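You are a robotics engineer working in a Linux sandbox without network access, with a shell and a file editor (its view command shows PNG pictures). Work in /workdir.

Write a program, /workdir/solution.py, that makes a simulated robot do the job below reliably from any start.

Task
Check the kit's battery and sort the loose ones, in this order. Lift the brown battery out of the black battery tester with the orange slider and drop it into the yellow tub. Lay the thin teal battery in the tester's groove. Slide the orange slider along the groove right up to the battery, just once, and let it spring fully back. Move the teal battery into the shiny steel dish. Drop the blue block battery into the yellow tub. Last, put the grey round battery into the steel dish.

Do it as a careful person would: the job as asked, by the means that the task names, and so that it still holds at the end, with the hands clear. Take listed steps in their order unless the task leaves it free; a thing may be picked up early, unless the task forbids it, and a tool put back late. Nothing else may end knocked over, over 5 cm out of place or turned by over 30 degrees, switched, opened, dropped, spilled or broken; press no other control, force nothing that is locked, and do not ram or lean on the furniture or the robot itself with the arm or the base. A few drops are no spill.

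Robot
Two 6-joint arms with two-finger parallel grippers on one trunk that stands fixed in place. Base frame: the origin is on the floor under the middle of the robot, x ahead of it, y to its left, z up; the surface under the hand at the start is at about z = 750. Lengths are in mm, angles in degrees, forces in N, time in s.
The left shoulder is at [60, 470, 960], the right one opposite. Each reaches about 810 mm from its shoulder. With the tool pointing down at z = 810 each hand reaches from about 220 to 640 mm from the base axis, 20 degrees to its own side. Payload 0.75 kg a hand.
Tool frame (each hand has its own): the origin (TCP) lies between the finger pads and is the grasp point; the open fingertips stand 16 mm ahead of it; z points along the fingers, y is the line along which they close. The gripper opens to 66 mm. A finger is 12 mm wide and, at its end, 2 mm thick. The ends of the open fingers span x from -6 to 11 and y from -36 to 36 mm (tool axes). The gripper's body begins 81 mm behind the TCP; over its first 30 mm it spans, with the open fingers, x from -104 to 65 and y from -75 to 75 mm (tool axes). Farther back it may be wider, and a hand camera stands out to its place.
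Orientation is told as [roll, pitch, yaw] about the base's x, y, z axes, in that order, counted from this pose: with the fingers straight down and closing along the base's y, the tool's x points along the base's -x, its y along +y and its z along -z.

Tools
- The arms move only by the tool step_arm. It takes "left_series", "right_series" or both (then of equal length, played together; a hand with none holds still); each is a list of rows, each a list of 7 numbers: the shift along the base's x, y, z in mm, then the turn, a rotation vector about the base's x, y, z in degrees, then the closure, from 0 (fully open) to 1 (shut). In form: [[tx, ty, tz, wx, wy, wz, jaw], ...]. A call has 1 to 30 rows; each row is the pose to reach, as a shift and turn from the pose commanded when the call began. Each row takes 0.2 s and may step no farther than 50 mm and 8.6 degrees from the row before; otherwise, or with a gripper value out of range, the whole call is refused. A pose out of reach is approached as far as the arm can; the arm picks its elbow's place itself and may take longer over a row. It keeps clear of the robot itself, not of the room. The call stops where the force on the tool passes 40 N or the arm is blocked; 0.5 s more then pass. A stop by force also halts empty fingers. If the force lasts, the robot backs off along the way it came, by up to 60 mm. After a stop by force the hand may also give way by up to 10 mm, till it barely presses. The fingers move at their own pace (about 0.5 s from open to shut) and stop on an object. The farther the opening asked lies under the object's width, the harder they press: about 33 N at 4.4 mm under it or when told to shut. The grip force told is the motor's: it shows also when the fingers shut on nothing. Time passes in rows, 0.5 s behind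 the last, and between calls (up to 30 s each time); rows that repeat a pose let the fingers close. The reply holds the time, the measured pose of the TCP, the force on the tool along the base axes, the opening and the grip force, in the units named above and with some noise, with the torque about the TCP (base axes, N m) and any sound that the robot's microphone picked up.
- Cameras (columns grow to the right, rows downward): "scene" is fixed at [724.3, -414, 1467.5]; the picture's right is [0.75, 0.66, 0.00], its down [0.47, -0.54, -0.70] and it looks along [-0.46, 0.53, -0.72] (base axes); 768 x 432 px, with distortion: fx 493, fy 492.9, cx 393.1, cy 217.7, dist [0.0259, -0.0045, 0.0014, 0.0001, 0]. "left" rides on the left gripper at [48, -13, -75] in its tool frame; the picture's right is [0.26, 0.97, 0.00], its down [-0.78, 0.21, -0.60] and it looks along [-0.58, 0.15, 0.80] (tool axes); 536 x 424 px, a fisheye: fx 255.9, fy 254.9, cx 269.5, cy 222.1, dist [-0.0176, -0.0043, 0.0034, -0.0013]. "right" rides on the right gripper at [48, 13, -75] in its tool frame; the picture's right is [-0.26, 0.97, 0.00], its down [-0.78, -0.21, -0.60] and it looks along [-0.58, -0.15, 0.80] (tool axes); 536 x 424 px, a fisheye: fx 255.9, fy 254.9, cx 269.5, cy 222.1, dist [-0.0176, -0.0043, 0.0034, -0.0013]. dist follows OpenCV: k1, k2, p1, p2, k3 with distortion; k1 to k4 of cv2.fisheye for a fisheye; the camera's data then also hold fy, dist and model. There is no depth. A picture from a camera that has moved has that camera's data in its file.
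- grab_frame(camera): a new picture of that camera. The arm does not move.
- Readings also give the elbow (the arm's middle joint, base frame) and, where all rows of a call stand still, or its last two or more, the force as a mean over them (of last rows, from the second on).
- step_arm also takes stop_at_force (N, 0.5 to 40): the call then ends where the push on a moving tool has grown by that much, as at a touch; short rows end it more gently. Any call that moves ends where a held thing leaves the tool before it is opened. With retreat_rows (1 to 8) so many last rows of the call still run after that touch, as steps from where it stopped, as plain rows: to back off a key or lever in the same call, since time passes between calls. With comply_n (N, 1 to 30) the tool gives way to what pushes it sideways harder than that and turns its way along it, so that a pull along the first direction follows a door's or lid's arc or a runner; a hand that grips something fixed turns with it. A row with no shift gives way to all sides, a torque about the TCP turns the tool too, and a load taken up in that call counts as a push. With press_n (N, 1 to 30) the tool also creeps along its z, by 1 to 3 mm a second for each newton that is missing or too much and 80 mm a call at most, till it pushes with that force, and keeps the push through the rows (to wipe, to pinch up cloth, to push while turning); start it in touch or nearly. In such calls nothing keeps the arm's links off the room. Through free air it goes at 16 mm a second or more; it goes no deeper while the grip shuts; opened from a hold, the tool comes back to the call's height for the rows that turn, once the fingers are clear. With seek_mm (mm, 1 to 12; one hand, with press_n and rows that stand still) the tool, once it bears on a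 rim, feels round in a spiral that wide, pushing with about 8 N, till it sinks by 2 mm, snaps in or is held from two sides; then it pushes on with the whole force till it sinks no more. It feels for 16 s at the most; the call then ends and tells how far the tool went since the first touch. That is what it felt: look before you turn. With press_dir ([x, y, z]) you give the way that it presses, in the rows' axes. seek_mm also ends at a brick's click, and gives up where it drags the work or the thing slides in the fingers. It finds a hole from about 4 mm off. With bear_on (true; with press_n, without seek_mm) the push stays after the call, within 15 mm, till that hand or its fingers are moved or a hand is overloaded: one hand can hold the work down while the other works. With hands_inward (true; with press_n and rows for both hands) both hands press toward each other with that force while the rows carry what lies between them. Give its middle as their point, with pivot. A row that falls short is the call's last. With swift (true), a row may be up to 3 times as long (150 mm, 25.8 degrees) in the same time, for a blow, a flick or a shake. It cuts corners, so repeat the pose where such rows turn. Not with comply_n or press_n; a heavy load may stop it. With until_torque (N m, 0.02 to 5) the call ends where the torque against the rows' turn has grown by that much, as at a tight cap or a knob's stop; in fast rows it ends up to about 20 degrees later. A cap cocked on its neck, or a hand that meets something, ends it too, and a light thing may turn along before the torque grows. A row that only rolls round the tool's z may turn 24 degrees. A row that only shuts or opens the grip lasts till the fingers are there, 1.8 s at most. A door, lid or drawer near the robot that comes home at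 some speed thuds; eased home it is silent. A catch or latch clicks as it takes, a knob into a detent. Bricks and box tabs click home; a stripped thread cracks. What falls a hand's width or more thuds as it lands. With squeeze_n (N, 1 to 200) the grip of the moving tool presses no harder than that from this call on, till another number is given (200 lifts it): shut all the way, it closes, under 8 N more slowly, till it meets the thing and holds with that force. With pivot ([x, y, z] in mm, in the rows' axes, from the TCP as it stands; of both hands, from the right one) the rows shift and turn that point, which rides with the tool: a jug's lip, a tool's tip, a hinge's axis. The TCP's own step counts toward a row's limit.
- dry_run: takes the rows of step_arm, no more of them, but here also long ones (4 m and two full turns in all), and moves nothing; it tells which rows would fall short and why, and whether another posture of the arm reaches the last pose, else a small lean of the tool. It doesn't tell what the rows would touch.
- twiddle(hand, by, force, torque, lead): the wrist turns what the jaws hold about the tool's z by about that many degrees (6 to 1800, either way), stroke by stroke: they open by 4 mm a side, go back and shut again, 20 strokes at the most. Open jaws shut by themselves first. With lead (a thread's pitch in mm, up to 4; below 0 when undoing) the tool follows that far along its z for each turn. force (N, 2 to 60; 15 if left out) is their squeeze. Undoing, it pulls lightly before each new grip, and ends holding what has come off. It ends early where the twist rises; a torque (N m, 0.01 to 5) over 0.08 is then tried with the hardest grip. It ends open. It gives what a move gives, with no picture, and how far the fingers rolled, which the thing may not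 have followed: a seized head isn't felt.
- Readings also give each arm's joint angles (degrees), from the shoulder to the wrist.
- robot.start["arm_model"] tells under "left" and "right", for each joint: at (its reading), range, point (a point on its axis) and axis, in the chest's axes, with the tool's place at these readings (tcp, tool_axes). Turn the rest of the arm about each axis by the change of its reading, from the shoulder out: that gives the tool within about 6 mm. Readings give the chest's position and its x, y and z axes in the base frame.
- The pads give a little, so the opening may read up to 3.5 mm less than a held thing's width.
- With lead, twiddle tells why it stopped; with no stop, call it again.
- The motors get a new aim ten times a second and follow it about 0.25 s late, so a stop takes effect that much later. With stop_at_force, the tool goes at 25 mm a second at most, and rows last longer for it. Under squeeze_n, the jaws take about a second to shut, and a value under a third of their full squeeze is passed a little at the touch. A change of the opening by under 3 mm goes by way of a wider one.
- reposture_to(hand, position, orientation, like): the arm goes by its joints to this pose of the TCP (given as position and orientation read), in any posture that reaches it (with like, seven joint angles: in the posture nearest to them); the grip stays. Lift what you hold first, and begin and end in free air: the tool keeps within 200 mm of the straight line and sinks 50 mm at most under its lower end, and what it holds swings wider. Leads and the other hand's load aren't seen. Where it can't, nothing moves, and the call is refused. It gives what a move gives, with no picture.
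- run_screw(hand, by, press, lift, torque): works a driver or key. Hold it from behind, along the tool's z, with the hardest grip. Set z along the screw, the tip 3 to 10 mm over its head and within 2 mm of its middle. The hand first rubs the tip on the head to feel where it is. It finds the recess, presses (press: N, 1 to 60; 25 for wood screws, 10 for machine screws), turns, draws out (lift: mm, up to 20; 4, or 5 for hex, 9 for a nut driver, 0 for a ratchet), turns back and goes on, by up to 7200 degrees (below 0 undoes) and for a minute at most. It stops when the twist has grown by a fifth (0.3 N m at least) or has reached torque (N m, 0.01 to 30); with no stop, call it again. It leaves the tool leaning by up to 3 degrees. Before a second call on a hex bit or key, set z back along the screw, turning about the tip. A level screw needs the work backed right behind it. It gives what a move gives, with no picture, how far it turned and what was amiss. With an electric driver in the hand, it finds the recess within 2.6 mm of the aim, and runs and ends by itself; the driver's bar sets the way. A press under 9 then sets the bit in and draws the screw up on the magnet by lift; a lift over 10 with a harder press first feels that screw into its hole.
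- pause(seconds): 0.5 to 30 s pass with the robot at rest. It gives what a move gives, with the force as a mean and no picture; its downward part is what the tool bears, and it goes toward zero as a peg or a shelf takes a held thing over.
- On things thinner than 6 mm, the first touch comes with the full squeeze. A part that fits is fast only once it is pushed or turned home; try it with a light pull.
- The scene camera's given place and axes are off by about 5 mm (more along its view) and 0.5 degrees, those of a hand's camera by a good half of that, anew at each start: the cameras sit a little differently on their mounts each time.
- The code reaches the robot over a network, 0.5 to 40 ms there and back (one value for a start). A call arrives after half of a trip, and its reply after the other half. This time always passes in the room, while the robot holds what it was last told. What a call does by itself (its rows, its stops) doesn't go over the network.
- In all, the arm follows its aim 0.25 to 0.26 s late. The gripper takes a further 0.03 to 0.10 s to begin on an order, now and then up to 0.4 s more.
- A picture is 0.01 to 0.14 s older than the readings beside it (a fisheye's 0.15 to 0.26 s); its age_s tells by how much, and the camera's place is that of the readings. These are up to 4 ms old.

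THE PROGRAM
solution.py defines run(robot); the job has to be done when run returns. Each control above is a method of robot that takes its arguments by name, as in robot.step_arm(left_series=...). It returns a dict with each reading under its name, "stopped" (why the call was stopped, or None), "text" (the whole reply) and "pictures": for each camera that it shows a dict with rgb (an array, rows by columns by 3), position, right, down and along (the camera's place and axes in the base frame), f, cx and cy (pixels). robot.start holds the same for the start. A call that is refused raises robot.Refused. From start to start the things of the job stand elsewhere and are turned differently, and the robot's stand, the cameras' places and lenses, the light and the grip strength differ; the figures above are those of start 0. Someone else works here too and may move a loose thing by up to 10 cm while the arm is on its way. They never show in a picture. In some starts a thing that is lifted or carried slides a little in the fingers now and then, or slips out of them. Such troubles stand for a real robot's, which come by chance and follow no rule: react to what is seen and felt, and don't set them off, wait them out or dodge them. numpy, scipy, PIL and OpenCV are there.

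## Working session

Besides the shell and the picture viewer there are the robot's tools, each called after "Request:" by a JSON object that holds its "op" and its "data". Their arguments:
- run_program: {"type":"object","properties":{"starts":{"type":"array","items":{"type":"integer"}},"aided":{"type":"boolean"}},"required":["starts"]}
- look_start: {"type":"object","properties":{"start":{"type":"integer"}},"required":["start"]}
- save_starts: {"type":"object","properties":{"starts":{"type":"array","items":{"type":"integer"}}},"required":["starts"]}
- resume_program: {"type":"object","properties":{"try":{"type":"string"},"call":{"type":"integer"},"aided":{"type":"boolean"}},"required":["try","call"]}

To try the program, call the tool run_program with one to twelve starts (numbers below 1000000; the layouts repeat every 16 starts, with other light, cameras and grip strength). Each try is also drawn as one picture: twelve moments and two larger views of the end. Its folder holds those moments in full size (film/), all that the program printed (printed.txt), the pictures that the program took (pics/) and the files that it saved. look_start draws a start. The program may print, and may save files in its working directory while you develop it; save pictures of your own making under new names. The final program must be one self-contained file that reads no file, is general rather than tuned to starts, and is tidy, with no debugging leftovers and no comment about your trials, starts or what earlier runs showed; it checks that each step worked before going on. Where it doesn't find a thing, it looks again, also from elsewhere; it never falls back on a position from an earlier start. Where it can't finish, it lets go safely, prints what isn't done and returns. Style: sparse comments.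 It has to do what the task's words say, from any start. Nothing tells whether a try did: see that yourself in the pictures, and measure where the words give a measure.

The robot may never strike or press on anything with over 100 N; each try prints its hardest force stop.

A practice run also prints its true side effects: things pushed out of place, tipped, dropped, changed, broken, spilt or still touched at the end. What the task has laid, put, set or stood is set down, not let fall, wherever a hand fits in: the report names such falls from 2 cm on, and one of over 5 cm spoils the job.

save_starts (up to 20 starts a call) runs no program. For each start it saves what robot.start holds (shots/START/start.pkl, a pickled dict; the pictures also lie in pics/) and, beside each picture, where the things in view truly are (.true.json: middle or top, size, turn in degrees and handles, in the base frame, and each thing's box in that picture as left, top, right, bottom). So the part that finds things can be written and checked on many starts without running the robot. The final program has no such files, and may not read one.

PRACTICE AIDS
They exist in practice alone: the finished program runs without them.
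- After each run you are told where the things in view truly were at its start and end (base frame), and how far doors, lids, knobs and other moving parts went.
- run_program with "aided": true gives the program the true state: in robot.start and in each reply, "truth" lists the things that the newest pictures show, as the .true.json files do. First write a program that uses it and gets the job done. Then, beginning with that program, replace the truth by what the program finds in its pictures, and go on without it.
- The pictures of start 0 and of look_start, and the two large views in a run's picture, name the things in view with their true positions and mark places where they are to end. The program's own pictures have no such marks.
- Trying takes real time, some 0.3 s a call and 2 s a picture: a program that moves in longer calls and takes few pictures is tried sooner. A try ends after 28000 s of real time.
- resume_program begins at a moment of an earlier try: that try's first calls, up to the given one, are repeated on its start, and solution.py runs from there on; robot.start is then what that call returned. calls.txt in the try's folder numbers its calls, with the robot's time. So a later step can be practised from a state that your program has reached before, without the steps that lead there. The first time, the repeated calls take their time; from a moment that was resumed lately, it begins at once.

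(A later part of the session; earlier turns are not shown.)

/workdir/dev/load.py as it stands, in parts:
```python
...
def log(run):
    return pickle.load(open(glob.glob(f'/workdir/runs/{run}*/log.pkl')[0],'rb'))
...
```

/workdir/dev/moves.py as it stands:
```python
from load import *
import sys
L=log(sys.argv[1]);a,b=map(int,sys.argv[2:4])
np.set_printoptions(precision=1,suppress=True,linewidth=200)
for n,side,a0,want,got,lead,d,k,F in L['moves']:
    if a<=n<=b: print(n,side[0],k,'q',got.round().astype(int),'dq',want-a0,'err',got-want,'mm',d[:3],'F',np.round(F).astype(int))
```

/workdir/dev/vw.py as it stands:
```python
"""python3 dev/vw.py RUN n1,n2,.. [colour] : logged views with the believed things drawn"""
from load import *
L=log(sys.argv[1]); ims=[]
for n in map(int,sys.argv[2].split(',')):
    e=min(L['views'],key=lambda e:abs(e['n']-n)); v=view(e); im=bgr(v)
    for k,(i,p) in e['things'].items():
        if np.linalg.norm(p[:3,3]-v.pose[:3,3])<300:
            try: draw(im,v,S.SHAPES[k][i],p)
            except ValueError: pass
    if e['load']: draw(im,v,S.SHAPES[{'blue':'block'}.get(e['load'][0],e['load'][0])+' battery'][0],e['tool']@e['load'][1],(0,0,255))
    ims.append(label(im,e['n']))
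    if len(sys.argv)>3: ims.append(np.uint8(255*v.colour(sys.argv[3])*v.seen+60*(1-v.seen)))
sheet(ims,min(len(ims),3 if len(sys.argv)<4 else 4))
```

```bash
cd /workdir; sed -n '/> bring teal battery tester/,/< push_slider/p' runs/018_start11/trace.txt | cut -c1-150 | tail -32; python3 dev/moves.py 018_start11 84 93; python3 dev/vw.py 018_start11 84,89,91,93,98,100
```

```text
 120.9 #69      hover tester = <[374.  102.9 786.1] [-90.   0. -10.]>  [0.3s]
 124.4 #72      track tester = True <[373.9 107.9 763.6] [89.  0. -0.]>0.97 err [ 1.9 -2.1 -0.4] -1 [0.1s]
 124.4 #72      close_in tester = <[373.8 102.4 785.6] [-91.   0. -10.]>  [0.3s]
 128.1 #74      touch_down <[373.8 102.4 785.6] [-91.   0. -10.]> = 0.84 [ 0.2 -1.   0.8 -0.2  0.1 -0.1] [0.0s]
 129.5 #75   < put = None  
 129.5 #75   > has_arrived teal battery tester
 134.6 #79      track tester = True <[374.4 107.6 764.3] [89.  0. -0.]>0.92 err [ 2.4 -1.4  0.3] -1 [0.1s]
 134.6 #79      spot teal battery = True <[374.6 106.5 769.2] [89.  0. -0.]>0.73 err [ 2.6 -1.5  0.2] -1 [0.7s]
 134.6 #79   < has_arrived = True  
 134.6 #79  < bring = None  
 134.6 #79  > push_slider
 134.6 #79     plan_push = (left <[374.   71.7 790.2] [-91.   0.  -0.]>)  [0.0s]
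 136.8 #81     track tester = True <[374.8 107.4 763.7] [89.  0. -0.]>0.88 err [ 2.8 -1.6 -0.3] -1 [0.1s]
 136.8 #81     track tester = True <[374.8 107.4 763.7] [89.  0. -0.]>0.88 err [ 2.8 -1.6 -0.3] -1 [0.1s]
 136.8 #81     track tester = True <[374.8 107.4 763.8] [89.  0. -0.]>0.88 err [ 2.8 -1.6 -0.2] -1 [0.1s]
 136.8 #81     track teal battery = True <[375.3 106.9 769. ] [89.  0. -0.]>0.73 err [ 3.3 -1.1  0. ] -1 [0.1s]
 136.8 #81     plan_push = (left <[374.2  71.5 789.7] [-91.   0.  -0.]>)  [0.0s]
 136.8 #81     hover tester = <[374.2  71.5 789.7] [-91.   0.  -0.]>  [0.3s]
 141.2 #85     track tester = True <[374.4 107.1 763.3] [89.  0. -0.]>0.95 err [ 2.4 -1.9 -0.7] -1 [0.1s]
 141.2 #85     close_in tester = <[373.9  71.2 789.2] [-91.   0.  -0.]>  [0.1s]
 145.7 #88     shut 14.8
 145.7 #89     track tester = True <[374.4 107.  762.9] [89.  0. -0.]>0.92 err [ 1.4 -2.  -1.1] -1 [0.1s]
 145.7 #89     hand_on_tester = -36.18  [0.1s]
 148.8 #90   TEXT heard: click
 148.8 #91     track tester = True <[376.7 118.3 763.9] [90.  0. -0.]>0.87 err [ 1.7 -8.7 -0.1] -0 [0.1s]
 148.8 #91     hand_on_tester = -29.55  [0.1s]
 151.1 #92   TEXT heard: click
 151.1 #93     track tester = True <[378.4 124.5 763.6] [90.  0. -0.]>0.90 err [ 2.4 -1.5 -0.4] -0 [0.1s]
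 151.1 #93     hand_on_tester = -24.24  [0.1s]
 157.6 #98     track tester = True <[378.8 124.3 763.5] [90.  0. -0.]>0.93 err [ 2.8 -1.7 -0.5] -0 [0.1s]
 157.6 #98     slider_offset = -1.00  [0.0s]
 157.6 #98  < push_slider = None  
84 l 3 q [-51  49  68  -1  61  33] dq [ 0.7  3.5 -1.5 -1.6  0.1  1.6] err [-0.  -0.1  0.2  0.  -0.2  0. ] mm [-0.3  0.3 -0.1] F [-12  13   3]
86 l 4 q [-51  52  67  -2  61  34] dq [ 0.4  2.8 -1.4 -1.3  0.2  0.8] err [ 0.1 -0.2  0.3 -0.1  0.1  0.2] mm [-0.8  1.2  0.7] F [-11  13   2]
87 l 4 q [-50  54  66  -3  61  35] dq [ 0.3  2.4 -1.4 -0.8  0.1  0.6] err [ 0.  -0.   0.1 -0.1 -0.1 -0.2] mm [-0.2  0.  -0.4] F [-12  14   3]
90 l 11 q [-49  51  71  -3  58  36] dq [ 1.5 -2.1  5.4 -0.  -3.3  1.5] err [ 0.  -0.6 -0.2 -0.1 -0.1  0. ] mm [ 2.  -2.6  5.8] F [ 6 -7 -5]
92 l 7 q [-48  50  74  -3  55  38] dq [ 1.1 -0.9  3.5 -0.  -2.6  1.1] err [ 0.  -0.9  0.  -0.2 -0.1  0.4] mm [ 1.6 -2.4  7.5] F [ 11 -15  -2]
```

View /tmp/a.png

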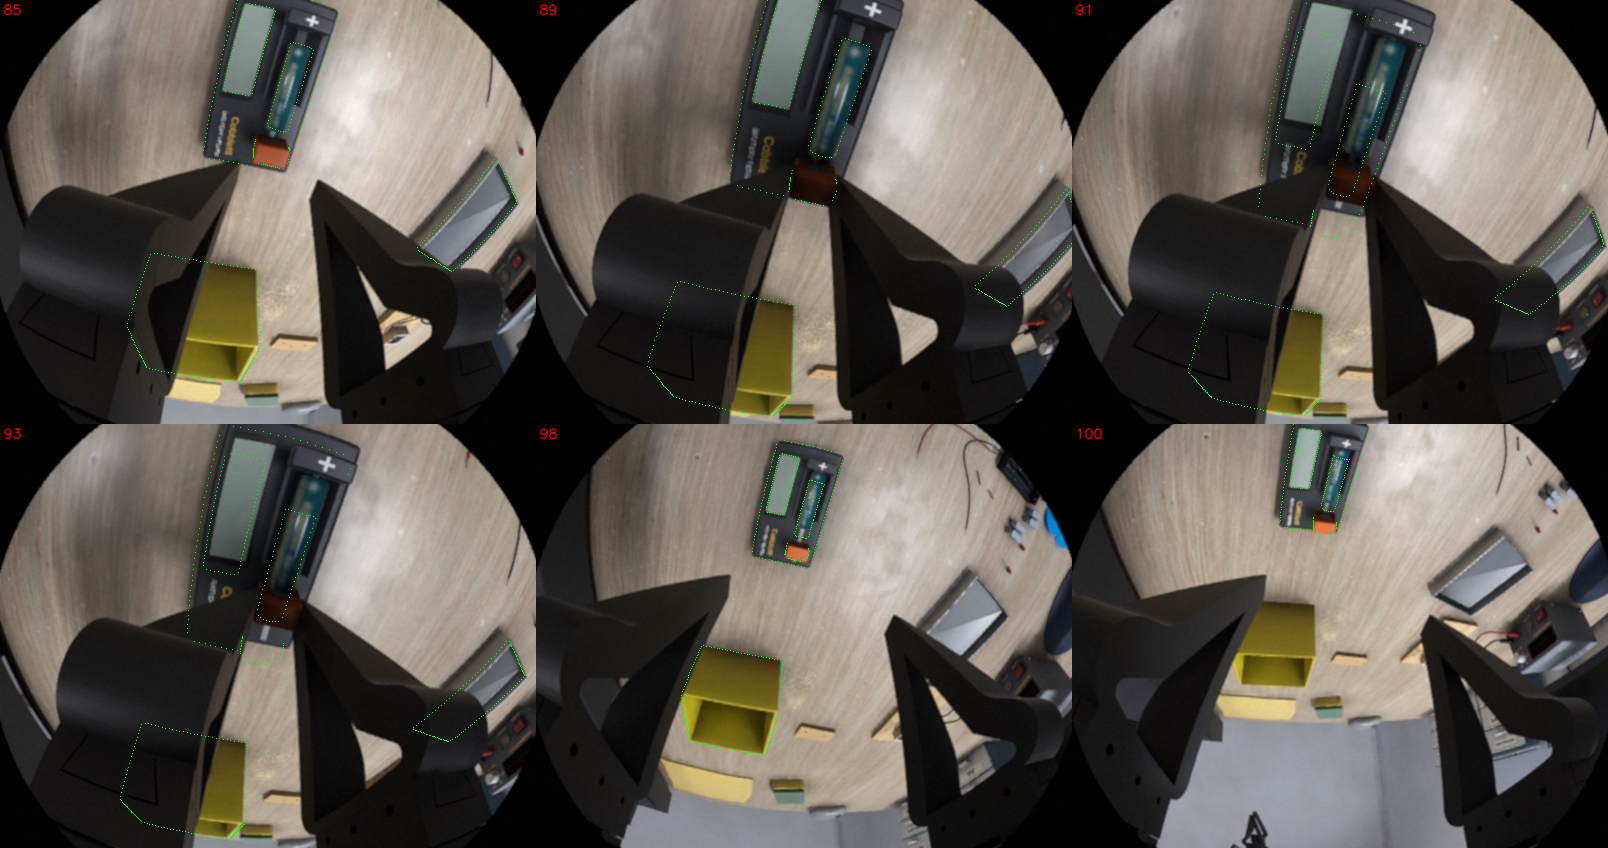

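```bash
cd /workdir; tail -30 runs/016_start3/solution.py; cat runs/016_start3/printed.txt | head -20; sed -n 85,94p runs/018_start11/calls.txt | cut -c1-200; grep -c click runs/*/trace.txt; python3 - <<'EOF'
import pickle
L=pickle.load(open('/workdir/runs/018_start11/log.pkl','rb'))
for e in L['views']:
    if 85<=e['n']<=98: print(e['n'],e['lens'].get('age_s'),[x for x in e['truth'] if 'tester' in x['name'] or 'triple' in x['name']])
EOF
```

```text
        ('lay the teal battery in the groove', lambda: job.bring('teal battery', 'tester')),
        ('push the slider up to the battery', job.push_slider),
        ('move the teal battery into the dish', lambda: job.bring('teal battery', 'dish')),
        ('drop the block battery into the tub', lambda: job.bring('block battery', 'tub')),
        ('put the grey battery into the dish', lambda: job.bring('grey battery', 'dish')),
    ]
    try:
        while steps:
            steps[0][1]()
            steps.pop(0)
    except (Trouble, robot.Refused) as reason:
        print(f'Stopped: {reason}. Not done: ' + '; '.join(text for text, _ in steps) + '.')
    job.withdraw()


def run(robot):
    job = Job(robot)
    np.set_printoptions(precision=0, suppress=True)
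    first = True
    for arm, turn, sign in ((job.arms[1], -90, -1), (job.arms[0], 90, 1)):
        job.use(arm)
        arm.travel(arm.stance(np.array([300, 0, 900.])))
        for x in (200, 220, 240, 260, 280):
            out = []
            for lean in (0, 14, 28):
                pose = frame((x, 5, 768)) @ spin(z=turn) @ spin(y=-lean) @ FINGERS_DOWN
                row = difference(pose, arm.forward(arm.angles + arm.lead))
                r = robot.dry_run(**{arm.side + '_series': [[*map(float, row), 0.0]]})
                if first: print({k: v for k, v in r.items() if k != 'pictures'}); first = False
                print(arm.side, x, lean, arm.solve(pose), r['text'][:230].replace('\n', ' | '))
{'stopped': None, 'text': "left hand would fall short: row 1 (row 1: the arm would meet the robot's body; short by 44.0 mm and 8.0 degrees; no clear posture reaches the last pose from here)", 'left hand would fall short': "row 1 (row 1: the arm would meet the robot's body; short by 44.0 mm and 8.0 degrees; no clear posture reaches the last pose from here)", 'truth': [{'name': 'double-a battery', 'centre': [370.0, 61.0, 771.0], 'size': [50.0, 14.0, 14.0], 'yaw': -90.0, 'tilt': 0, 'foot_top_z': [764.0, 778.0]}, {'name': 'spent battery tub', 'centre': [345.0, -130.0, 785.0], 'size': [90.0, 90.0, 70.0], 'yaw': -90.0, 'tilt': 0, 'foot_top_z': [750.0, 820.0]}, {'name': 'triple-a battery', 'centre': [549.0, 124.0, 755.0], 'size': [44.0, 10.0, 10.0], 'yaw': -90.0, 'tilt': 8, 'foot_top_z': [749.0, 761.0]}, {'name': 'tester groove', 'top': [370.0, 61.0, 764.0], 'size': [57.0, 17.0], 'yaw': -90.0}, {'name': 'tester slider', 'centre': [370.0, 28.0, 773.0], 'handles': [[370.0, 23.0, 775.0]], 'moves': 'slides', 'axis': [0.0, 1.0, 0.0], 'now': -0.0, 'shut_open': [0.0, 14.0]}, {'name':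 'steel parts dish', 'centre': [559.0, 8.0, 758.0], 'size': [110.0, 85.0, 16.0], 'yaw': -116.0, 'tilt': 0, 'foot_top_z': [750.0, 766.0]}, {'name': 'block battery', 'centre': [309.0, 138.0, 774.0], 'size': [26.0, 18.0, 48.0], 'yaw': -127.0, 'tilt': 0, 'foot_top_z': [750.0, 798.0]}, {'name': 'rechargeable battery', 'centre': [382.0, 299.0, 757.0], 'size': [50.0, 14.0, 14.0], 'yaw': -99.0, 'tilt': 0, 'foot_top_z': [750.0, 764.0]}, {'name': 'battery tester', 'centre': [360.0, 60.0, 764.0], 'size': [96.0, 48.0, 28.0], 'yaw': -90.0, 'tilt': 0, 'foot_top_z': [750.0, 778.0]}, {'name': 'double-a battery', 'centre': [325.0, -130.0, 760.0], 'size': [50.0, 14.0, 14.0], 'yaw': -82.0, 'tilt': 0, 'foot_top_z': [752.0, 767.0]}, {'name': 'triple-a battery', 'centre': [368.0, -124.0, 758.0], 'size': [44.0, 10.0, 10.0], 'yaw': -86.0, 'tilt': 8, 'foot_top_z': [752.0, 763.0]}, {'name': 'triple-a battery', 'centre': [348.0, -133.0, 758.0], 'size': [44.0, 10.0, 10.0], 'yaw': -99.0, 'tilt': 8, 'foot_top_z': [752.0, 763.0]}, {'name': 'red holder lead', 'centre': [476.0, 186.0, 751.0], 'corners': [[530.0, 202.0, 751.0], [530.0, 202.0, 751.0], [448.0, 175.0, 751.0], [447.0, 146.0, 751.0]], 'top_z': 751.0}, {'name': 'black holder lead', 'centre': [505.0, 164.0, 751.0], 'corners': [[525.0, 201.0, 753.0], [492.0, 193.0, 751.0], [520.0, 103.0, 751.0], [520.0, 103.0, 751.0]], 'top_z': 753.0}, {'name': 'microfibre cloth', 'centre': [292.0, -532.0, 753.0], 'corners': [[395.0, -431.0, 754.0], [189.0, -425.0, 753.0], [183.0, -629.0, 753.0], [389.0, -636.0, 753.0]], 'top_z': 754.0, 'own_corners': [[189.0, -425.0, 753.0], [183.0, -629.0, 753.0], [389.0, -636.0, 753.0], [395.0, -431.0, 754.0]], 'lies_open': 1.0}, {'name': 'drilled plywood offcut', 'centre': [465.0, -212.0, 754.0], 'size': [54.0, 28.0, 8.0], 'yaw':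 -8.0, 'tilt': 0, 'foot_top_z': [750.0, 758.0]}]}
left 200 0 [-73.  53.  73.   0.  54.  17.] left hand would fall short: row 1 (row 1: the arm would meet the robot's body; short by 44.0 mm and 8.0 degrees; no clear posture reaches the last pose from here)
left 200 14 [-71.  47.  87.  -8.  33.  25.] left hand would fall short: row 1 (row 1: the arm would meet the robot's body; short by 45.0 mm and 9.0 degrees; no clear posture reaches the last pose from here)
left 200 28 [-69.  44.  98. -40.  15.  57.] left hand would fall short: row 1 (row 1: the arm would meet the robot's body; short by 47.0 mm and 12.0 degrees; no clear posture reaches the last pose from here)
left 220 0 [-71.  54.  71.   0.  55.  19.] left hand would fall short: row 1 (row 1: the arm would meet the robot's body; short by 25.0 mm and 5.0 degrees; no clear posture reaches the last pose from here; it does with the tool turned by [0.0, 30.0, -1.0] degrees about the
left 220 14 [-69.  48.  85.  -9.  34.  28.] left hand would fall short: row 1 (row 1: the arm would meet the robot's body; short by 26.0 mm and 6.0 degrees; no clear posture reaches the last pose from here; it does with the tool turned by [0.0, 29.0, -8.0] degrees about the
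left 220 28 [-67.  45.  96. -40.  17.  60.] left hand would fall short: row 1 (row 1: the arm would meet the robot's body; short by 30.0 mm and 9.0 degrees; no clear posture reaches the last pose from here; it does with the tool turned by [0.0, 26.0, -15.0] degrees about th
left 240 0 [-69.  55.  69.   0.  56.  21.] every row is in reach
left 240 14 [-67.  49.  83.  -9.  36.  30.] every row is in reach
left 240 28 [-64.  46.  94. -40.  19.  61.] every row is in reach
left 260 0 [-67.  56.  67.   0.  57.  23.] every row is in reach
left 260 14 [-64.  50.  81. -10.  37.  33.] every row is in reach
left 260 28 [-62.  47.  92. -39.  21.  63.] every row is in reach
left 280 0 [-65.  58.  64.   0.  59.  25.] every row is in reach
left 280 14 [-62.  51.  78. -10.  39.  35.] every row is in reach
left 280 28 [-59.  48.  89. -38.  23.  64.] every row is in reach
right 200 0 [ 74.  54.  70.   0.  55. -16.] right hand would fall short: row 1 (row 1: the arm would meet the robot's body; short by 46.0 mm and 7.0 degrees; no clear posture reaches the last pose from here)
right 200 14 [ 72.  48.  84.   8.  34. -24.] right hand would fall short: row 1 (row 1: the arm would meet the robot's body; short by 47.0 mm and 8.0 degrees; no clear posture reaches the last pose from here)
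right 200 28 [ 70.  45.  96.  37.  16. -54.] right hand would fall short: row 1 (row 1: the arm would meet the robot's body; short by 50.0 mm and 11.0 degrees; no clear posture reaches the last pose from here)
right 220 0 [ 71.  55.  68.   0.  56. -19.] right hand would fall short: row 1 (row 1: the arm would meet the robot's body; short by 26.0 mm and 4.0 degrees; no clear posture reaches the last pose from here; it does with the tool turned by [0.0, 30.0, 1.0] degrees about the
85 141.2 s grab_frame
86 142.9 s step_arm
87 144.4 s step_arm
88 145.7 s step_arm
89 145.8 s grab_frame
90 148.8 s step_arm
91 148.8 s grab_frame
92 151.1 s step_arm
93 151.1 s grab_frame
94 152.5 s step_arm
runs/007_start0/trace.txt:0
runs/007_start30/trace.txt:0
runs/007_start46/trace.txt:0
runs/008_start30/trace.txt:0
runs/008_start46/trace.txt:0
runs/009_start0/trace.txt:0
runs/009_start46/trace.txt:0
runs/011_start1/trace.txt:1
runs/011_start2/trace.txt:1
runs/011_start3/trace.txt:1
runs/012_start4/trace.txt:1
runs/012_start5/trace.txt:1
runs/012_start6/trace.txt:1
runs/012_start8/trace.txt:1
runs/014_start0/trace.txt:1
runs/014_start1/trace.txt:1
runs/015_start0/trace.txt:1
runs/015_start2/trace.txt:1
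runs/015_start3/trace.txt:1
runs/015_start4/trace.txt:1
runs/015_start5/trace.txt:1
runs/015_start6/trace.txt:1
runs/018_start10/trace.txt:1
runs/018_start11/trace.txt:3
runs/018_start12/trace.txt:1
runs/018_start3/trace.txt:1
runs/018_start7/trace.txt:1
runs/018_start9/trace.txt:1
85 0.224 [{'name': 'triple-a battery', 'centre': [372.0, 108.0, 769.0], 'size': [44.0, 10.0, 10.0], 'yaw': -90.0, 'tilt': 23, 'foot_top_z': [762.0, 776.0]}, {'name': 'tester groove', 'top': [372.0, 109.0, 764.0], 'size': [57.0, 17.0], 'yaw': -90.0}, {'name': 'tester slider', 'centre': [372.0, 76.0, 773.0], 'handles': [[372.0, 71.0, 775.0]], 'moves': 'slides', 'axis': [0.01, 1.0, 0.0], 'now': -0.0, 'shut_open': [0.0, 14.0]}, {'name': 'battery tester', 'centre': [362.0, 108.0, 764.0], 'size': [96.0, 48.0, 28.0], 'yaw': -90.0, 'tilt': 0, 'foot_top_z': [750.0, 778.0]}, {'name': 'triple-a battery', 'centre': [355.0, -84.0, 758.0], 'size': [44.0, 10.0, 10.0], 'yaw': -98.0, 'tilt': 70, 'foot_top_z': [751.0, 764.0]}]
89 0.235 [{'name': 'triple-a battery', 'centre': [373.0, 108.0, 769.0], 'size': [44.0, 10.0, 10.0], 'yaw': -90.0, 'tilt': 20, 'foot_top_z': [763.0, 776.0]}, {'name': 'tester groove', 'top': [373.0, 109.0, 764.0], 'size': [57.0, 17.0], 'yaw': -90.0}, {'name': 'tester slider', 'centre': [373.0, 76.0, 773.0], 'handles': [[373.0, 71.0, 775.0]], 'moves': 'slides', 'axis': [0.0, 1.0, 0.0], 'now': -0.0, 'shut_open': [0.0, 14.0]}, {'name': 'battery tester', 'centre': [363.0, 108.0, 764.0], 'size': [96.0, 48.0, 28.0], 'yaw': -90.0, 'tilt': 0, 'foot_top_z': [750.0, 778.0]}, {'name': 'triple-a battery', 'centre': [355.0, -84.0, 758.0], 'size': [44.0, 10.0, 10.0], 'yaw': -98.0, 'tilt': 70, 'foot_top_z': [751.0, 764.0]}]
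91 0.252 [{'name': 'triple-a battery', 'centre': [375.0, 133.0, 769.0], 'size': [44.0, 10.0, 10.0], 'yaw': -90.0, 'tilt': 23, 'foot_top_z': [762.0, 776.0]}, {'name': 'tester groove', 'top': [375.0, 127.0, 764.0], 'size': [57.0, 17.0], 'yaw': -90.0}, {'name': 'tester slider', 'centre': [375.0, 93.0, 773.0], 'handles': [[375.0, 88.0, 775.0]], 'moves': 'slides', 'axis': [0.0, 1.0, 0.0], 'now': -0.0, 'shut_open': [0.0, 14.0]}, {'name': 'battery tester', 'centre': [365.0, 125.0, 764.0], 'size': [96.0, 48.0, 28.0], 'yaw': -90.0, 'tilt': 0, 'foot_top_z': [750.0, 778.0]}, {'name': 'triple-a battery', 'centre': [355.0, -84.0, 758.0], 'size': [44.0, 10.0, 10.0], 'yaw': -98.0, 'tilt': 70, 'foot_top_z': [751.0, 764.0]}]
93 0.246 [{'name': 'triple-a battery', 'centre': [376.0, 132.0, 769.0], 'size': [44.0, 10.0, 10.0], 'yaw': -90.0, 'tilt': 23, 'foot_top_z': [762.0, 776.0]}, {'name': 'tester groove', 'top': [376.0, 126.0, 764.0], 'size': [57.0, 17.0], 'yaw': -90.0}, {'name': 'tester slider', 'centre': [377.0, 104.0, 773.0], 'handles': [[377.0, 99.0, 775.0]], 'moves': 'slides', 'axis': [0.0, 1.0, 0.0], 'now': 12.0, 'shut_open': [0.0, 14.0]}, {'name': 'battery tester', 'centre': [366.0, 124.0, 764.0], 'size': [96.0, 48.0, 28.0], 'yaw': -90.0, 'tilt': 0, 'foot_top_z': [750.0, 778.0]}, {'name': 'triple-a battery', 'centre': [355.0, -84.0, 758.0], 'size': [44.0, 10.0, 10.0], 'yaw': -98.0, 'tilt': 70, 'foot_top_z': [751.0, 764.0]}]
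98 0.236 [{'name': 'triple-a battery', 'centre': [376.0, 132.0, 769.0], 'size': [44.0, 10.0, 10.0], 'yaw': -90.0, 'tilt': 23, 'foot_top_z': [762.0, 776.0]}, {'name': 'tester groove', 'top': [376.0, 126.0, 764.0], 'size': [57.0, 17.0], 'yaw': -90.0}, {'name': 'tester slider', 'centre': [377.0, 92.0, 773.0], 'handles': [[377.0, 87.0, 775.0]], 'moves': 'slides', 'axis': [0.0, 1.0, 0.0], 'now': -0.0, 'shut_open': [0.0, 14.0]}, {'name': 'battery tester', 'centre': [366.0, 124.0, 764.0], 'size': [96.0, 48.0, 28.0], 'yaw': -90.0, 'tilt': 0, 'foot_top_z': [750.0, 778.0]}, {'name': 'triple-a battery', 'centre': [355.0, -84.0, 758.0], 'size': [44.0, 10.0, 10.0], 'yaw': -98.0, 'tilt': 70, 'foot_top_z': [751.0, 764.0]}]
```

```bash
cd /workdir; cat > solution.py <<'EOF'
def run(robot):
    def show(r, tag):
        t = {x['name']: x for x in r['truth']}
        cell = [x for x in r['truth'] if x['name'].startswith('triple') and x['centre'][2] > 765][0]
        print(tag, r['left_position'], r['left_ft_force'], 'slider', t['tester slider']['now'], t['tester slider']['centre'][1], 'groove', t['tester groove']['top'][1], 'cell', cell['centre'][1], r.get('heard'))
    r = robot.step_arm(left_series=[[0, 0, -5, 0, 0, 0, 1], [0, 0, -13, 0, 0, 0, 1]]); show(r, 'down'); print(list(r))
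    for k in range(14):
        r = robot.step_arm(left_series=[[0, 1.5, 0.2, 0, 0, 0, 1]]); show(r, k)
    for k in range(10):
        r = robot.step_arm(left_series=[[0, -2, 0, 0, 0, 0, 1]]); show(r, -k)
EOF
```

```text
(no output)
```

Request:
{"op": "resume_program", "data": {"try": "018_start11", "call": 89, "aided": true}}

```text
start 11: the program ran to its end; ended at 164 s after 25 calls; force stops 0; side effects: tester slider is still touched; picture: runs/019_start11/film.png
truly, at the start (base frame, mm): double-a battery middle [370.0, 111.0, 771.0], turned -90.0 degrees; spent battery tub middle [345.0, -80.0, 785.0], turned -90.0 degrees; triple-a battery middle [549.0, 174.0, 755.0], turned -90.0 degrees; tester groove top [370.0, 111.0, 764.0], turned -90.0 degrees; tester slider middle [370.0, 78.0, 773.0], slid to -0.0 (shut 0.0, open 14.0); steel parts dish middle [569.0, 59.0, 758.0], turned 74.0 degrees; block battery middle [307.0, 214.0, 774.0], turned 102.0 degrees; rechargeable battery middle [351.0, 249.0, 757.0], turned 103.0 degrees; double-a battery middle [325.0, -80.0, 760.0], turned -82.0 degrees; triple-a battery middle [348.0, -83.0, 758.0], turned -99.0 degrees; triple-a battery middle [368.0, -74.0, 758.0], turned -86.0 degrees; red motor lead middle [501.0, 341.0, 751.0]; black motor lead middle [501.0, 335.0, 751.0]; large pulley middle [515.0, 306.0, 751.0], turned -103.0 degrees; round motor middle [546.0, 334.0, 756.0], turned -90.0 degrees; drive belt middle [520.0, 306.0, 751.0]
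truly, at the end (base frame, mm): double-a battery middle [342.0, -77.0, 760.0], turned -93.0 degrees; spent battery tub middle [345.0, -80.0, 785.0], turned -90.0 degrees; triple-a battery middle [376.0, 113.0, 769.0], turned -90.0 degrees; tester groove top [376.0, 106.0, 764.0], turned -90.0 degrees; tester slider middle [376.0, 73.0, 773.0], slid to -0.0 (shut 0.0, open 14.0); steel parts dish middle [569.0, 59.0, 758.0], turned 74.0 degrees; block battery middle [307.0, 214.0, 774.0], turned 102.0 degrees; rechargeable battery middle [351.0, 249.0, 757.0], turned 103.0 degrees; battery tester middle [366.0, 105.0, 764.0], turned -90.0 degrees; triple-a battery middle [370.0, -74.0, 758.0], turned -86.0 degrees; double-a battery middle [314.0, -82.0, 760.0], turned -84.0 degrees; black holder lead middle [505.0, 214.0, 751.0]; red holder lead middle [476.0, 236.0, 751.0]; connector lever seven middle [570.0, 183.0, 761.0], turned to -0.0 degrees (shut 0.0, open 16.0); connector lever five middle [571.0, 193.0, 761.0], turned to -0.0 degrees (shut 0.0, open 16.0); connector lever eight middle [579.0, 182.0, 761.0], turned to -0.0 degrees (shut 0.0, open 16.0)
truly, parts that move: tester slider slides from 0 (shut) to 14 (open) mm: -0 at the start, -0 to 12.7 on the way, -0 at the end; dynamo crank turns from 0 (shut) to 360 (open) degrees: 0 at the start, 0 to 0 on the way, 0 at the end; connector lever seven turns from 0 (shut) to 16 (open) degrees: -0 at the start, -0 to -0 on the way, -0 at the end; connector lever five turns from 0 (shut) to 16 (open) degrees: -0 at the start, -0 to -0 on the way, -0 at the end; connector lever eight turns from 0 (shut) to 16 (open) degrees: -0 at the start, -0 to -0 on the way, -0 at the end; connector lever six turns from 0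 (shut) to 16 (open) degrees: -0 at the start, -0 to -0 on the way, -0 at the end; connector lever three turns from 0 (shut) to 16 (open) degrees: -0 at the start, -0 to -0 on the way, -0 at the end; sprung jaw slides from 0 (shut) to 3 (open) mm: -0 at the start, -0 to -0 on the way, -0 at the end
tion', 'left_ft_force', 'left_wrist_torque', 'left_gripper_width', 'left_grip_force', 'left_joint angles', 'left_elbow', 'right_position', 'right_orientation', 'right_ft_force', 'right_wrist_torque', 'right_gripper_width', 'right_grip_force', 'right_joint angles', 'right_elbow', "left joints allow a turn about the tool's z of", 'chest position', 'chest axes', 'truth', 'pictures']
0 [375.9, 72.8, 790.8] [-5.6, 5.5, 17.2] slider -0.0 72.0 groove 106.0 cell 105.0 None
1 [376.0, 72.7, 790.8] [-2.2, 0.1, 16.4] slider -0.0 72.0 groove 106.0 cell 104.0 None
2 [376.1, 72.7, 790.7] [6.5, -11.2, 17.5] slider -0.0 72.0 groove 106.0 cell 104.0 None
3 [376.2, 72.6, 790.6] [7.8, -14.9, 14.5] slider -0.0 72.0 groove 106.0 cell 104.0 None
4 [376.2, 73.7, 790.7] [7.7, -13.4, 14.7] slider 1.0 73.0 groove 106.0 cell 104.0 None
5 [376.2, 75.7, 790.6] [9.0, -13.2, 15.2] slider 3.2 75.0 groove 106.0 cell 104.0 None
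6 [376.1, 77.5, 790.6] [8.4, -14.6, 14.5] slider 5.1 77.0 groove 106.0 cell 104.0 None
7 [376.5, 78.2, 790.5] [8.8, -14.4, 14.8] slider 5.8 78.0 groove 106.0 cell 105.0 None
8 [376.4, 80.1, 790.5] [8.8, -13.3, 13.9] slider 7.6 80.0 groove 106.0 cell 107.0 None
9 [376.3, 81.7, 790.7] [7.6, -13.3, 14.0] slider 9.1 81.0 groove 106.0 cell 108.0 click
10 [376.1, 83.5, 790.3] [8.2, -13.5, 12.7] slider 10.9 83.0 groove 106.0 cell 110.0 None
11 [376.4, 84.4, 790.6] [8.0, -14.5, 13.5] slider 11.8 84.0 groove 106.0 cell 111.0 None
12 [376.3, 85.2, 790.4] [9.6, -15.2, 12.7] slider 12.6 85.0 groove 106.0 cell 112.0 None
13 [376.3, 85.6, 790.4] [9.2, -17.3, 10.4] slider 12.7 85.0 groove 106.0 cell 112.0 None
0 [376.2, 85.7, 790.4] [5.1, -10.1, 9.8] slider 12.7 85.0 groove 106.0 cell 112.0 None
-1 [376.2, 85.7, 790.4] [-6.6, 4.6, 8.2] slider 12.6 85.0 groove 106.0 cell 113.0 None
-2 [376.3, 85.5, 790.4] [-12.9, 12.3, 10.6] slider 12.5 85.0 groove 106.0 cell 113.0 None
-3 [376.2, 84.3, 790.6] [-12.2, 12.3, 11.7] slider 11.1 84.0 groove 106.0 cell 113.0 None
-4 [376.3, 82.4, 790.5] [-12.9, 13.0, 10.9] slider 9.3 82.0 groove 106.0 cell 113.0 None
-5 [376.5, 80.6, 790.7] [-11.6, 12.7, 12.3] slider 7.5 80.0 groove 106.0 cell 113.0 None
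-6 [376.3, 79.3, 790.6] [-12.4, 12.9, 9.8] slider 6.2 79.0 groove 106.0 cell 113.0 None
-7 [376.6, 76.9, 790.5] [-12.1, 13.3, 11.2] slider 3.6 76.0 groove 106.0 cell 113.0 None
-8 [376.4, 75.4, 790.5] [-11.4, 13.0, 11.2] slider 2.2 75.0 groove 106.0 cell 113.0 None
-9 [376.5, 73.1, 790.4] [-11.3, 14.5, 11.0] slider -0.0 73.0 groove 106.0 cell 113.0 None
```

```bash
cd /workdir; cat dev/moves.py; for r in runs/01[458]_*; do n=$(grep -m1 'heard: click' $r/trace.txt | sed 's/.*#\([0-9]*\).*/\1/'); echo -n "$(basename $r) "; python3 dev/moves.py $(basename $r) $n $n | cut -c1-170; done
```

```text
from load import *
import sys
L=log(sys.argv[1]);a,b=map(int,sys.argv[2:4])
np.set_printoptions(precision=1,suppress=True,linewidth=200)
for n,side,a0,want,got,lead,d,k,F in L['moves']:
    if a<=n<=b: print(n,side[0],k,'q',got.round().astype(int),'dq',want-a0,'err',got-want,'mm',d[:3],'F',np.round(F).astype(int))
014_start0 98 l 11 q [-55  60  55   4  65  35] dq [ 1.3 -2.9  7.1 -0.  -4.2  1.3] err [-0.2 -0.4 -0.6 -0.   0.4 -0.5] mm [ 0.1 -3.8  6.3] F [ 13 -20  -3]
014_start1 93 l 11 q [-53  58  59  -2  61  36] dq [ 1.3 -2.8  6.8  0.  -4.1  1.3] err [-0.3 -0.7 -0.1  0.1 -0.3 -0.6] mm [ 0.3 -4.2  6.6] F [ 13 -18  -1]
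015_start0 96 l 11 q [-54  60  55   3  64  36] dq [ 1.3 -2.9  7.1 -0.  -4.2  1.4] err [-0.1 -0.7  0.1 -0.2 -0.4 -0.2] mm [ 0.3 -3.3  6. ] F [ 14 -21  -2]
015_start2 88 l 11 q [-50  51  71   0  57  38] dq [ 1.5 -2.1  5.4  0.  -3.3  1.5] err [-0.3 -0.6 -0.1 -0.1 -0.1 -0.1] mm [-0.2 -3.9  5.6] F [ 11 -14   0]
015_start3 94 l 11 q [-56  58  59   4  61  35] dq [ 1.3 -2.9  7.  -0.  -4.2  1.3] err [-0.2 -1.   0.5  0.1 -0.6 -0.8] mm [ 0.  -2.6  6.6] F [ 12 -19  -2]
015_start4 92 l 11 q [-49  64  49 -14  53  47] dq [ 1.4 -2.9  7.5 -1.3 -4.1  3.2] err [-0.2 -0.6 -0.2 -0.2 -0.3 -0.4] mm [ 0.6 -4.8  7.9] F [ 17 -20  -3]
015_start5 92 l 11 q [-52  59  56  -3  67  38] dq [ 1.3 -2.9  7.  -0.  -4.2  1.3] err [-0.1 -0.4 -0.6 -0.2  0.1  0.1] mm [ 1.3 -4.8  6.7] F [ 15 -20  -3]
015_start6 93 l 11 q [-52  58  58  -4  64  34] dq [ 1.3 -2.8  6.9 -0.  -4.1  1.3] err [-0.2 -0.5 -0.4 -0.2  0.  -0.1] mm [ 0.5 -4.1  6.2] F [ 13 -19  -2]
018_start10 93 l 11 q [-52  58  58  -4  63  39] dq [ 1.3 -2.7  6.8 -0.  -4.   1.3] err [-0.1 -0.4 -0.6 -0.3  0.4  0.5] mm [ 0.  -3.8  6.4] F [ 12 -17  -2]
018_start11 63 l 7 q [-27  68  44 -13  65  61] dq [ 0.4  3.2 -2.6 -1.   1.1  0.6] err [ 0.  -0.3 -0.  -0.3  0.1  0.1] mm [ 0.5 -1.1  3.5] F [-24  10   6]
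018_start12 95 l 11 q [-54  60  54 -10  58  39] dq [ 1.3 -2.9  7.3 -0.5 -4.2  2. ] err [-0.2 -0.5 -0.4  0.1  0.3 -0.3] mm [-0.2 -3.6  7.1] F [ 14 -21  -3]
018_start3 94 l 11 q [-55  59  57   4  62  37] dq [ 1.3 -2.9  7.1 -0.  -4.2  1.3] err [-0.1 -0.9  0.4 -0.3 -0.6 -0.3] mm [-0.  -2.9  6.5] F [ 11 -20  -2]
018_start7 94 l 11 q [-53  59  56  -1  65  36] dq [ 1.3 -3.   7.3 -0.  -4.3  1.3] err [-0.1 -0.6 -0.2 -0.3 -0.1  0.3] mm [ 0.7 -3.4  6.6] F [ 14 -20  -3]
018_start9 93 l 11 q [-55  59  58   2  63  35] dq [ 1.3 -2.8  7.  -0.  -4.1  1.3] err [-0.2 -0.7 -0.1 -0.  -0.1 -0.5] mm [ 0.1 -3.4  6.5] F [ 12 -19  -2]
```

```bash
cd /workdir; sed -n '/> bring teal battery tester/,/< pick/p' runs/018_start11/trace.txt | cut -c1-150; python3 dev/moves.py 018_start11 59 67; python3 dev/vw.py 018_start11 55,57,61; python3 - <<'EOF'
import pickle
L=pickle.load(open('/workdir/runs/018_start11/log.pkl','rb'))
for e in L['views']:
    if e['n'] in (61,): print(e['n'],[(x['name'],x.get('centre'),x.get('size')) for x in e['truth']])
EOF
```

```text
  95.1 #53  > bring teal battery tester
  95.1 #53   > search teal battery None
  99.7 #55      spot teal battery = True <[551.8 172.5 755.2] [90.  0. -0.]>0.49 err [ 2.8 -1.5  0.2] 0 [0.5s]
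  99.7 #55   < search = True  
  99.7 #55   > pick teal battery ((0 tester) (6 relay))
  99.7 #55      plan_pick teal battery = (left <[551.8 167.  767.5] [-90.  -0. -10.]>)  [0.2s]
 103.5 #57      track teal battery = True <[551.7 173.  755.2] [90.  0. -0.]>0.53 err [ 2.7 -1.   0.2] 0 [0.1s]
 103.5 #57      plan_pick teal battery = (left <[551.7 167.5 767.5] [-90.   0. -10.]>)  [0.2s]
 103.5 #57      hover teal battery = <[551.7 167.5 767.5] [-90.   0. -10.]>  [0.6s]
 108.6 #61      track teal battery = True <[551.7 172.5 755.2] [90.  0. -0.]>0.46 err [ 2.7 -1.5  0.2] 0 [0.1s]
 108.6 #61      close_in teal battery = <[551.8 167.  767.5] [-90.  -0. -10.]>  [0.1s]
 112.4 #63    TEXT heard: click
 112.4 #63      touch_down <[551.8 167.  767.5] [-90.  -0. -10.]> = -0.39 [ 0.5 -1.1 -0.4 -0.4  0.3  0. ] [0.0s]
 113.7 #64      shut 9.3
 117.8 #66   < pick = True  
59 l 6 q [-28  58  52  -9  62  59] dq [ 0.7  7.9 -1.3 -2.2 -1.7  1.5] err [-0.1 -0.4  0.8  0.4 -0.1 -0.3] mm [-2.5  1.6 -0.9] F [-18   8   3]
60 l 3 q [-28  62  49 -11  63  60] dq [ 0.6  3.9 -3.1 -1.9  1.   1.2] err [-0.  -0.3  0.6 -0.  -0.3 -0.2] mm [-1.1  0.2  0.3] F [-24  11   2]
62 l 4 q [-28  65  47 -12  64  60] dq [ 0.3  3.3 -2.7 -1.   1.2  0.2] err [-0.  -0.1  0.  -0.1  0.  -0. ] mm [-0.3 -0.3  0.6] F [-24  12   3]
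63 l 7 q [-27  68  44 -13  65  61] dq [ 0.4  3.2 -2.6 -1.   1.1  0.6] err [ 0.  -0.3 -0.  -0.3  0.1  0.1] mm [ 0.5 -1.1  3.5] F [-24  10   6]
65 l 6 q [-27  66  43 -13  68  61] dq [-0.  -2.4 -0.4  0.2  2.7 -0.5] err [ 0.3  0.3 -0.2 -0.2  0.3  0.2] mm [ 0.3  2.  -1.7] F [ 1 -1 -8]
66 l 7 q [-27  61  34 -12  82  58] dq [ 0.  -6.2 -6.9  0.7 12.9 -2.4] err [ 0.   1.2 -2.1  0.4  0.7 -0.2] mm [ 4.5 -0.6 -0.7] F [-5  3 -9]
61 [('double-a battery', [342.0, -77.0, 760.0], [50.0, 14.0, 14.0]), ('spent battery tub', [345.0, -80.0, 785.0], [90.0, 90.0, 70.0]), ('triple-a battery', [549.0, 174.0, 755.0], [44.0, 10.0, 10.0]), ('tester groove', None, [57.0, 17.0]), ('tester slider', [372.0, 76.0, 773.0], None), ('steel parts dish', [569.0, 59.0, 758.0], [110.0, 85.0, 16.0]), ('block battery', [307.0, 214.0, 774.0], [26.0, 18.0, 48.0]), ('rechargeable battery', [351.0, 249.0, 757.0], [50.0, 14.0, 14.0]), ('connector lever seven', [566.0, 180.0, 761.0], None), ('connector lever five', [567.0, 190.0, 761.0], None), ('connector lever eight', [576.0, 179.0, 761.0], None), ('connector lever six', [576.0, 190.0, 761.0], None), ('wire connector', [571.0, 185.0, 756.0], [17.0, 19.0, 12.0]), ('sleeve offcut', [530.0, 204.0, 751.0], [11.0, 2.0, 2.0]), ('connector lever three', [589.0, 208.0, 761.0], None), ('led', [594.0, 178.0, 753.0], [6.0, 6.0, 22.0])]
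```

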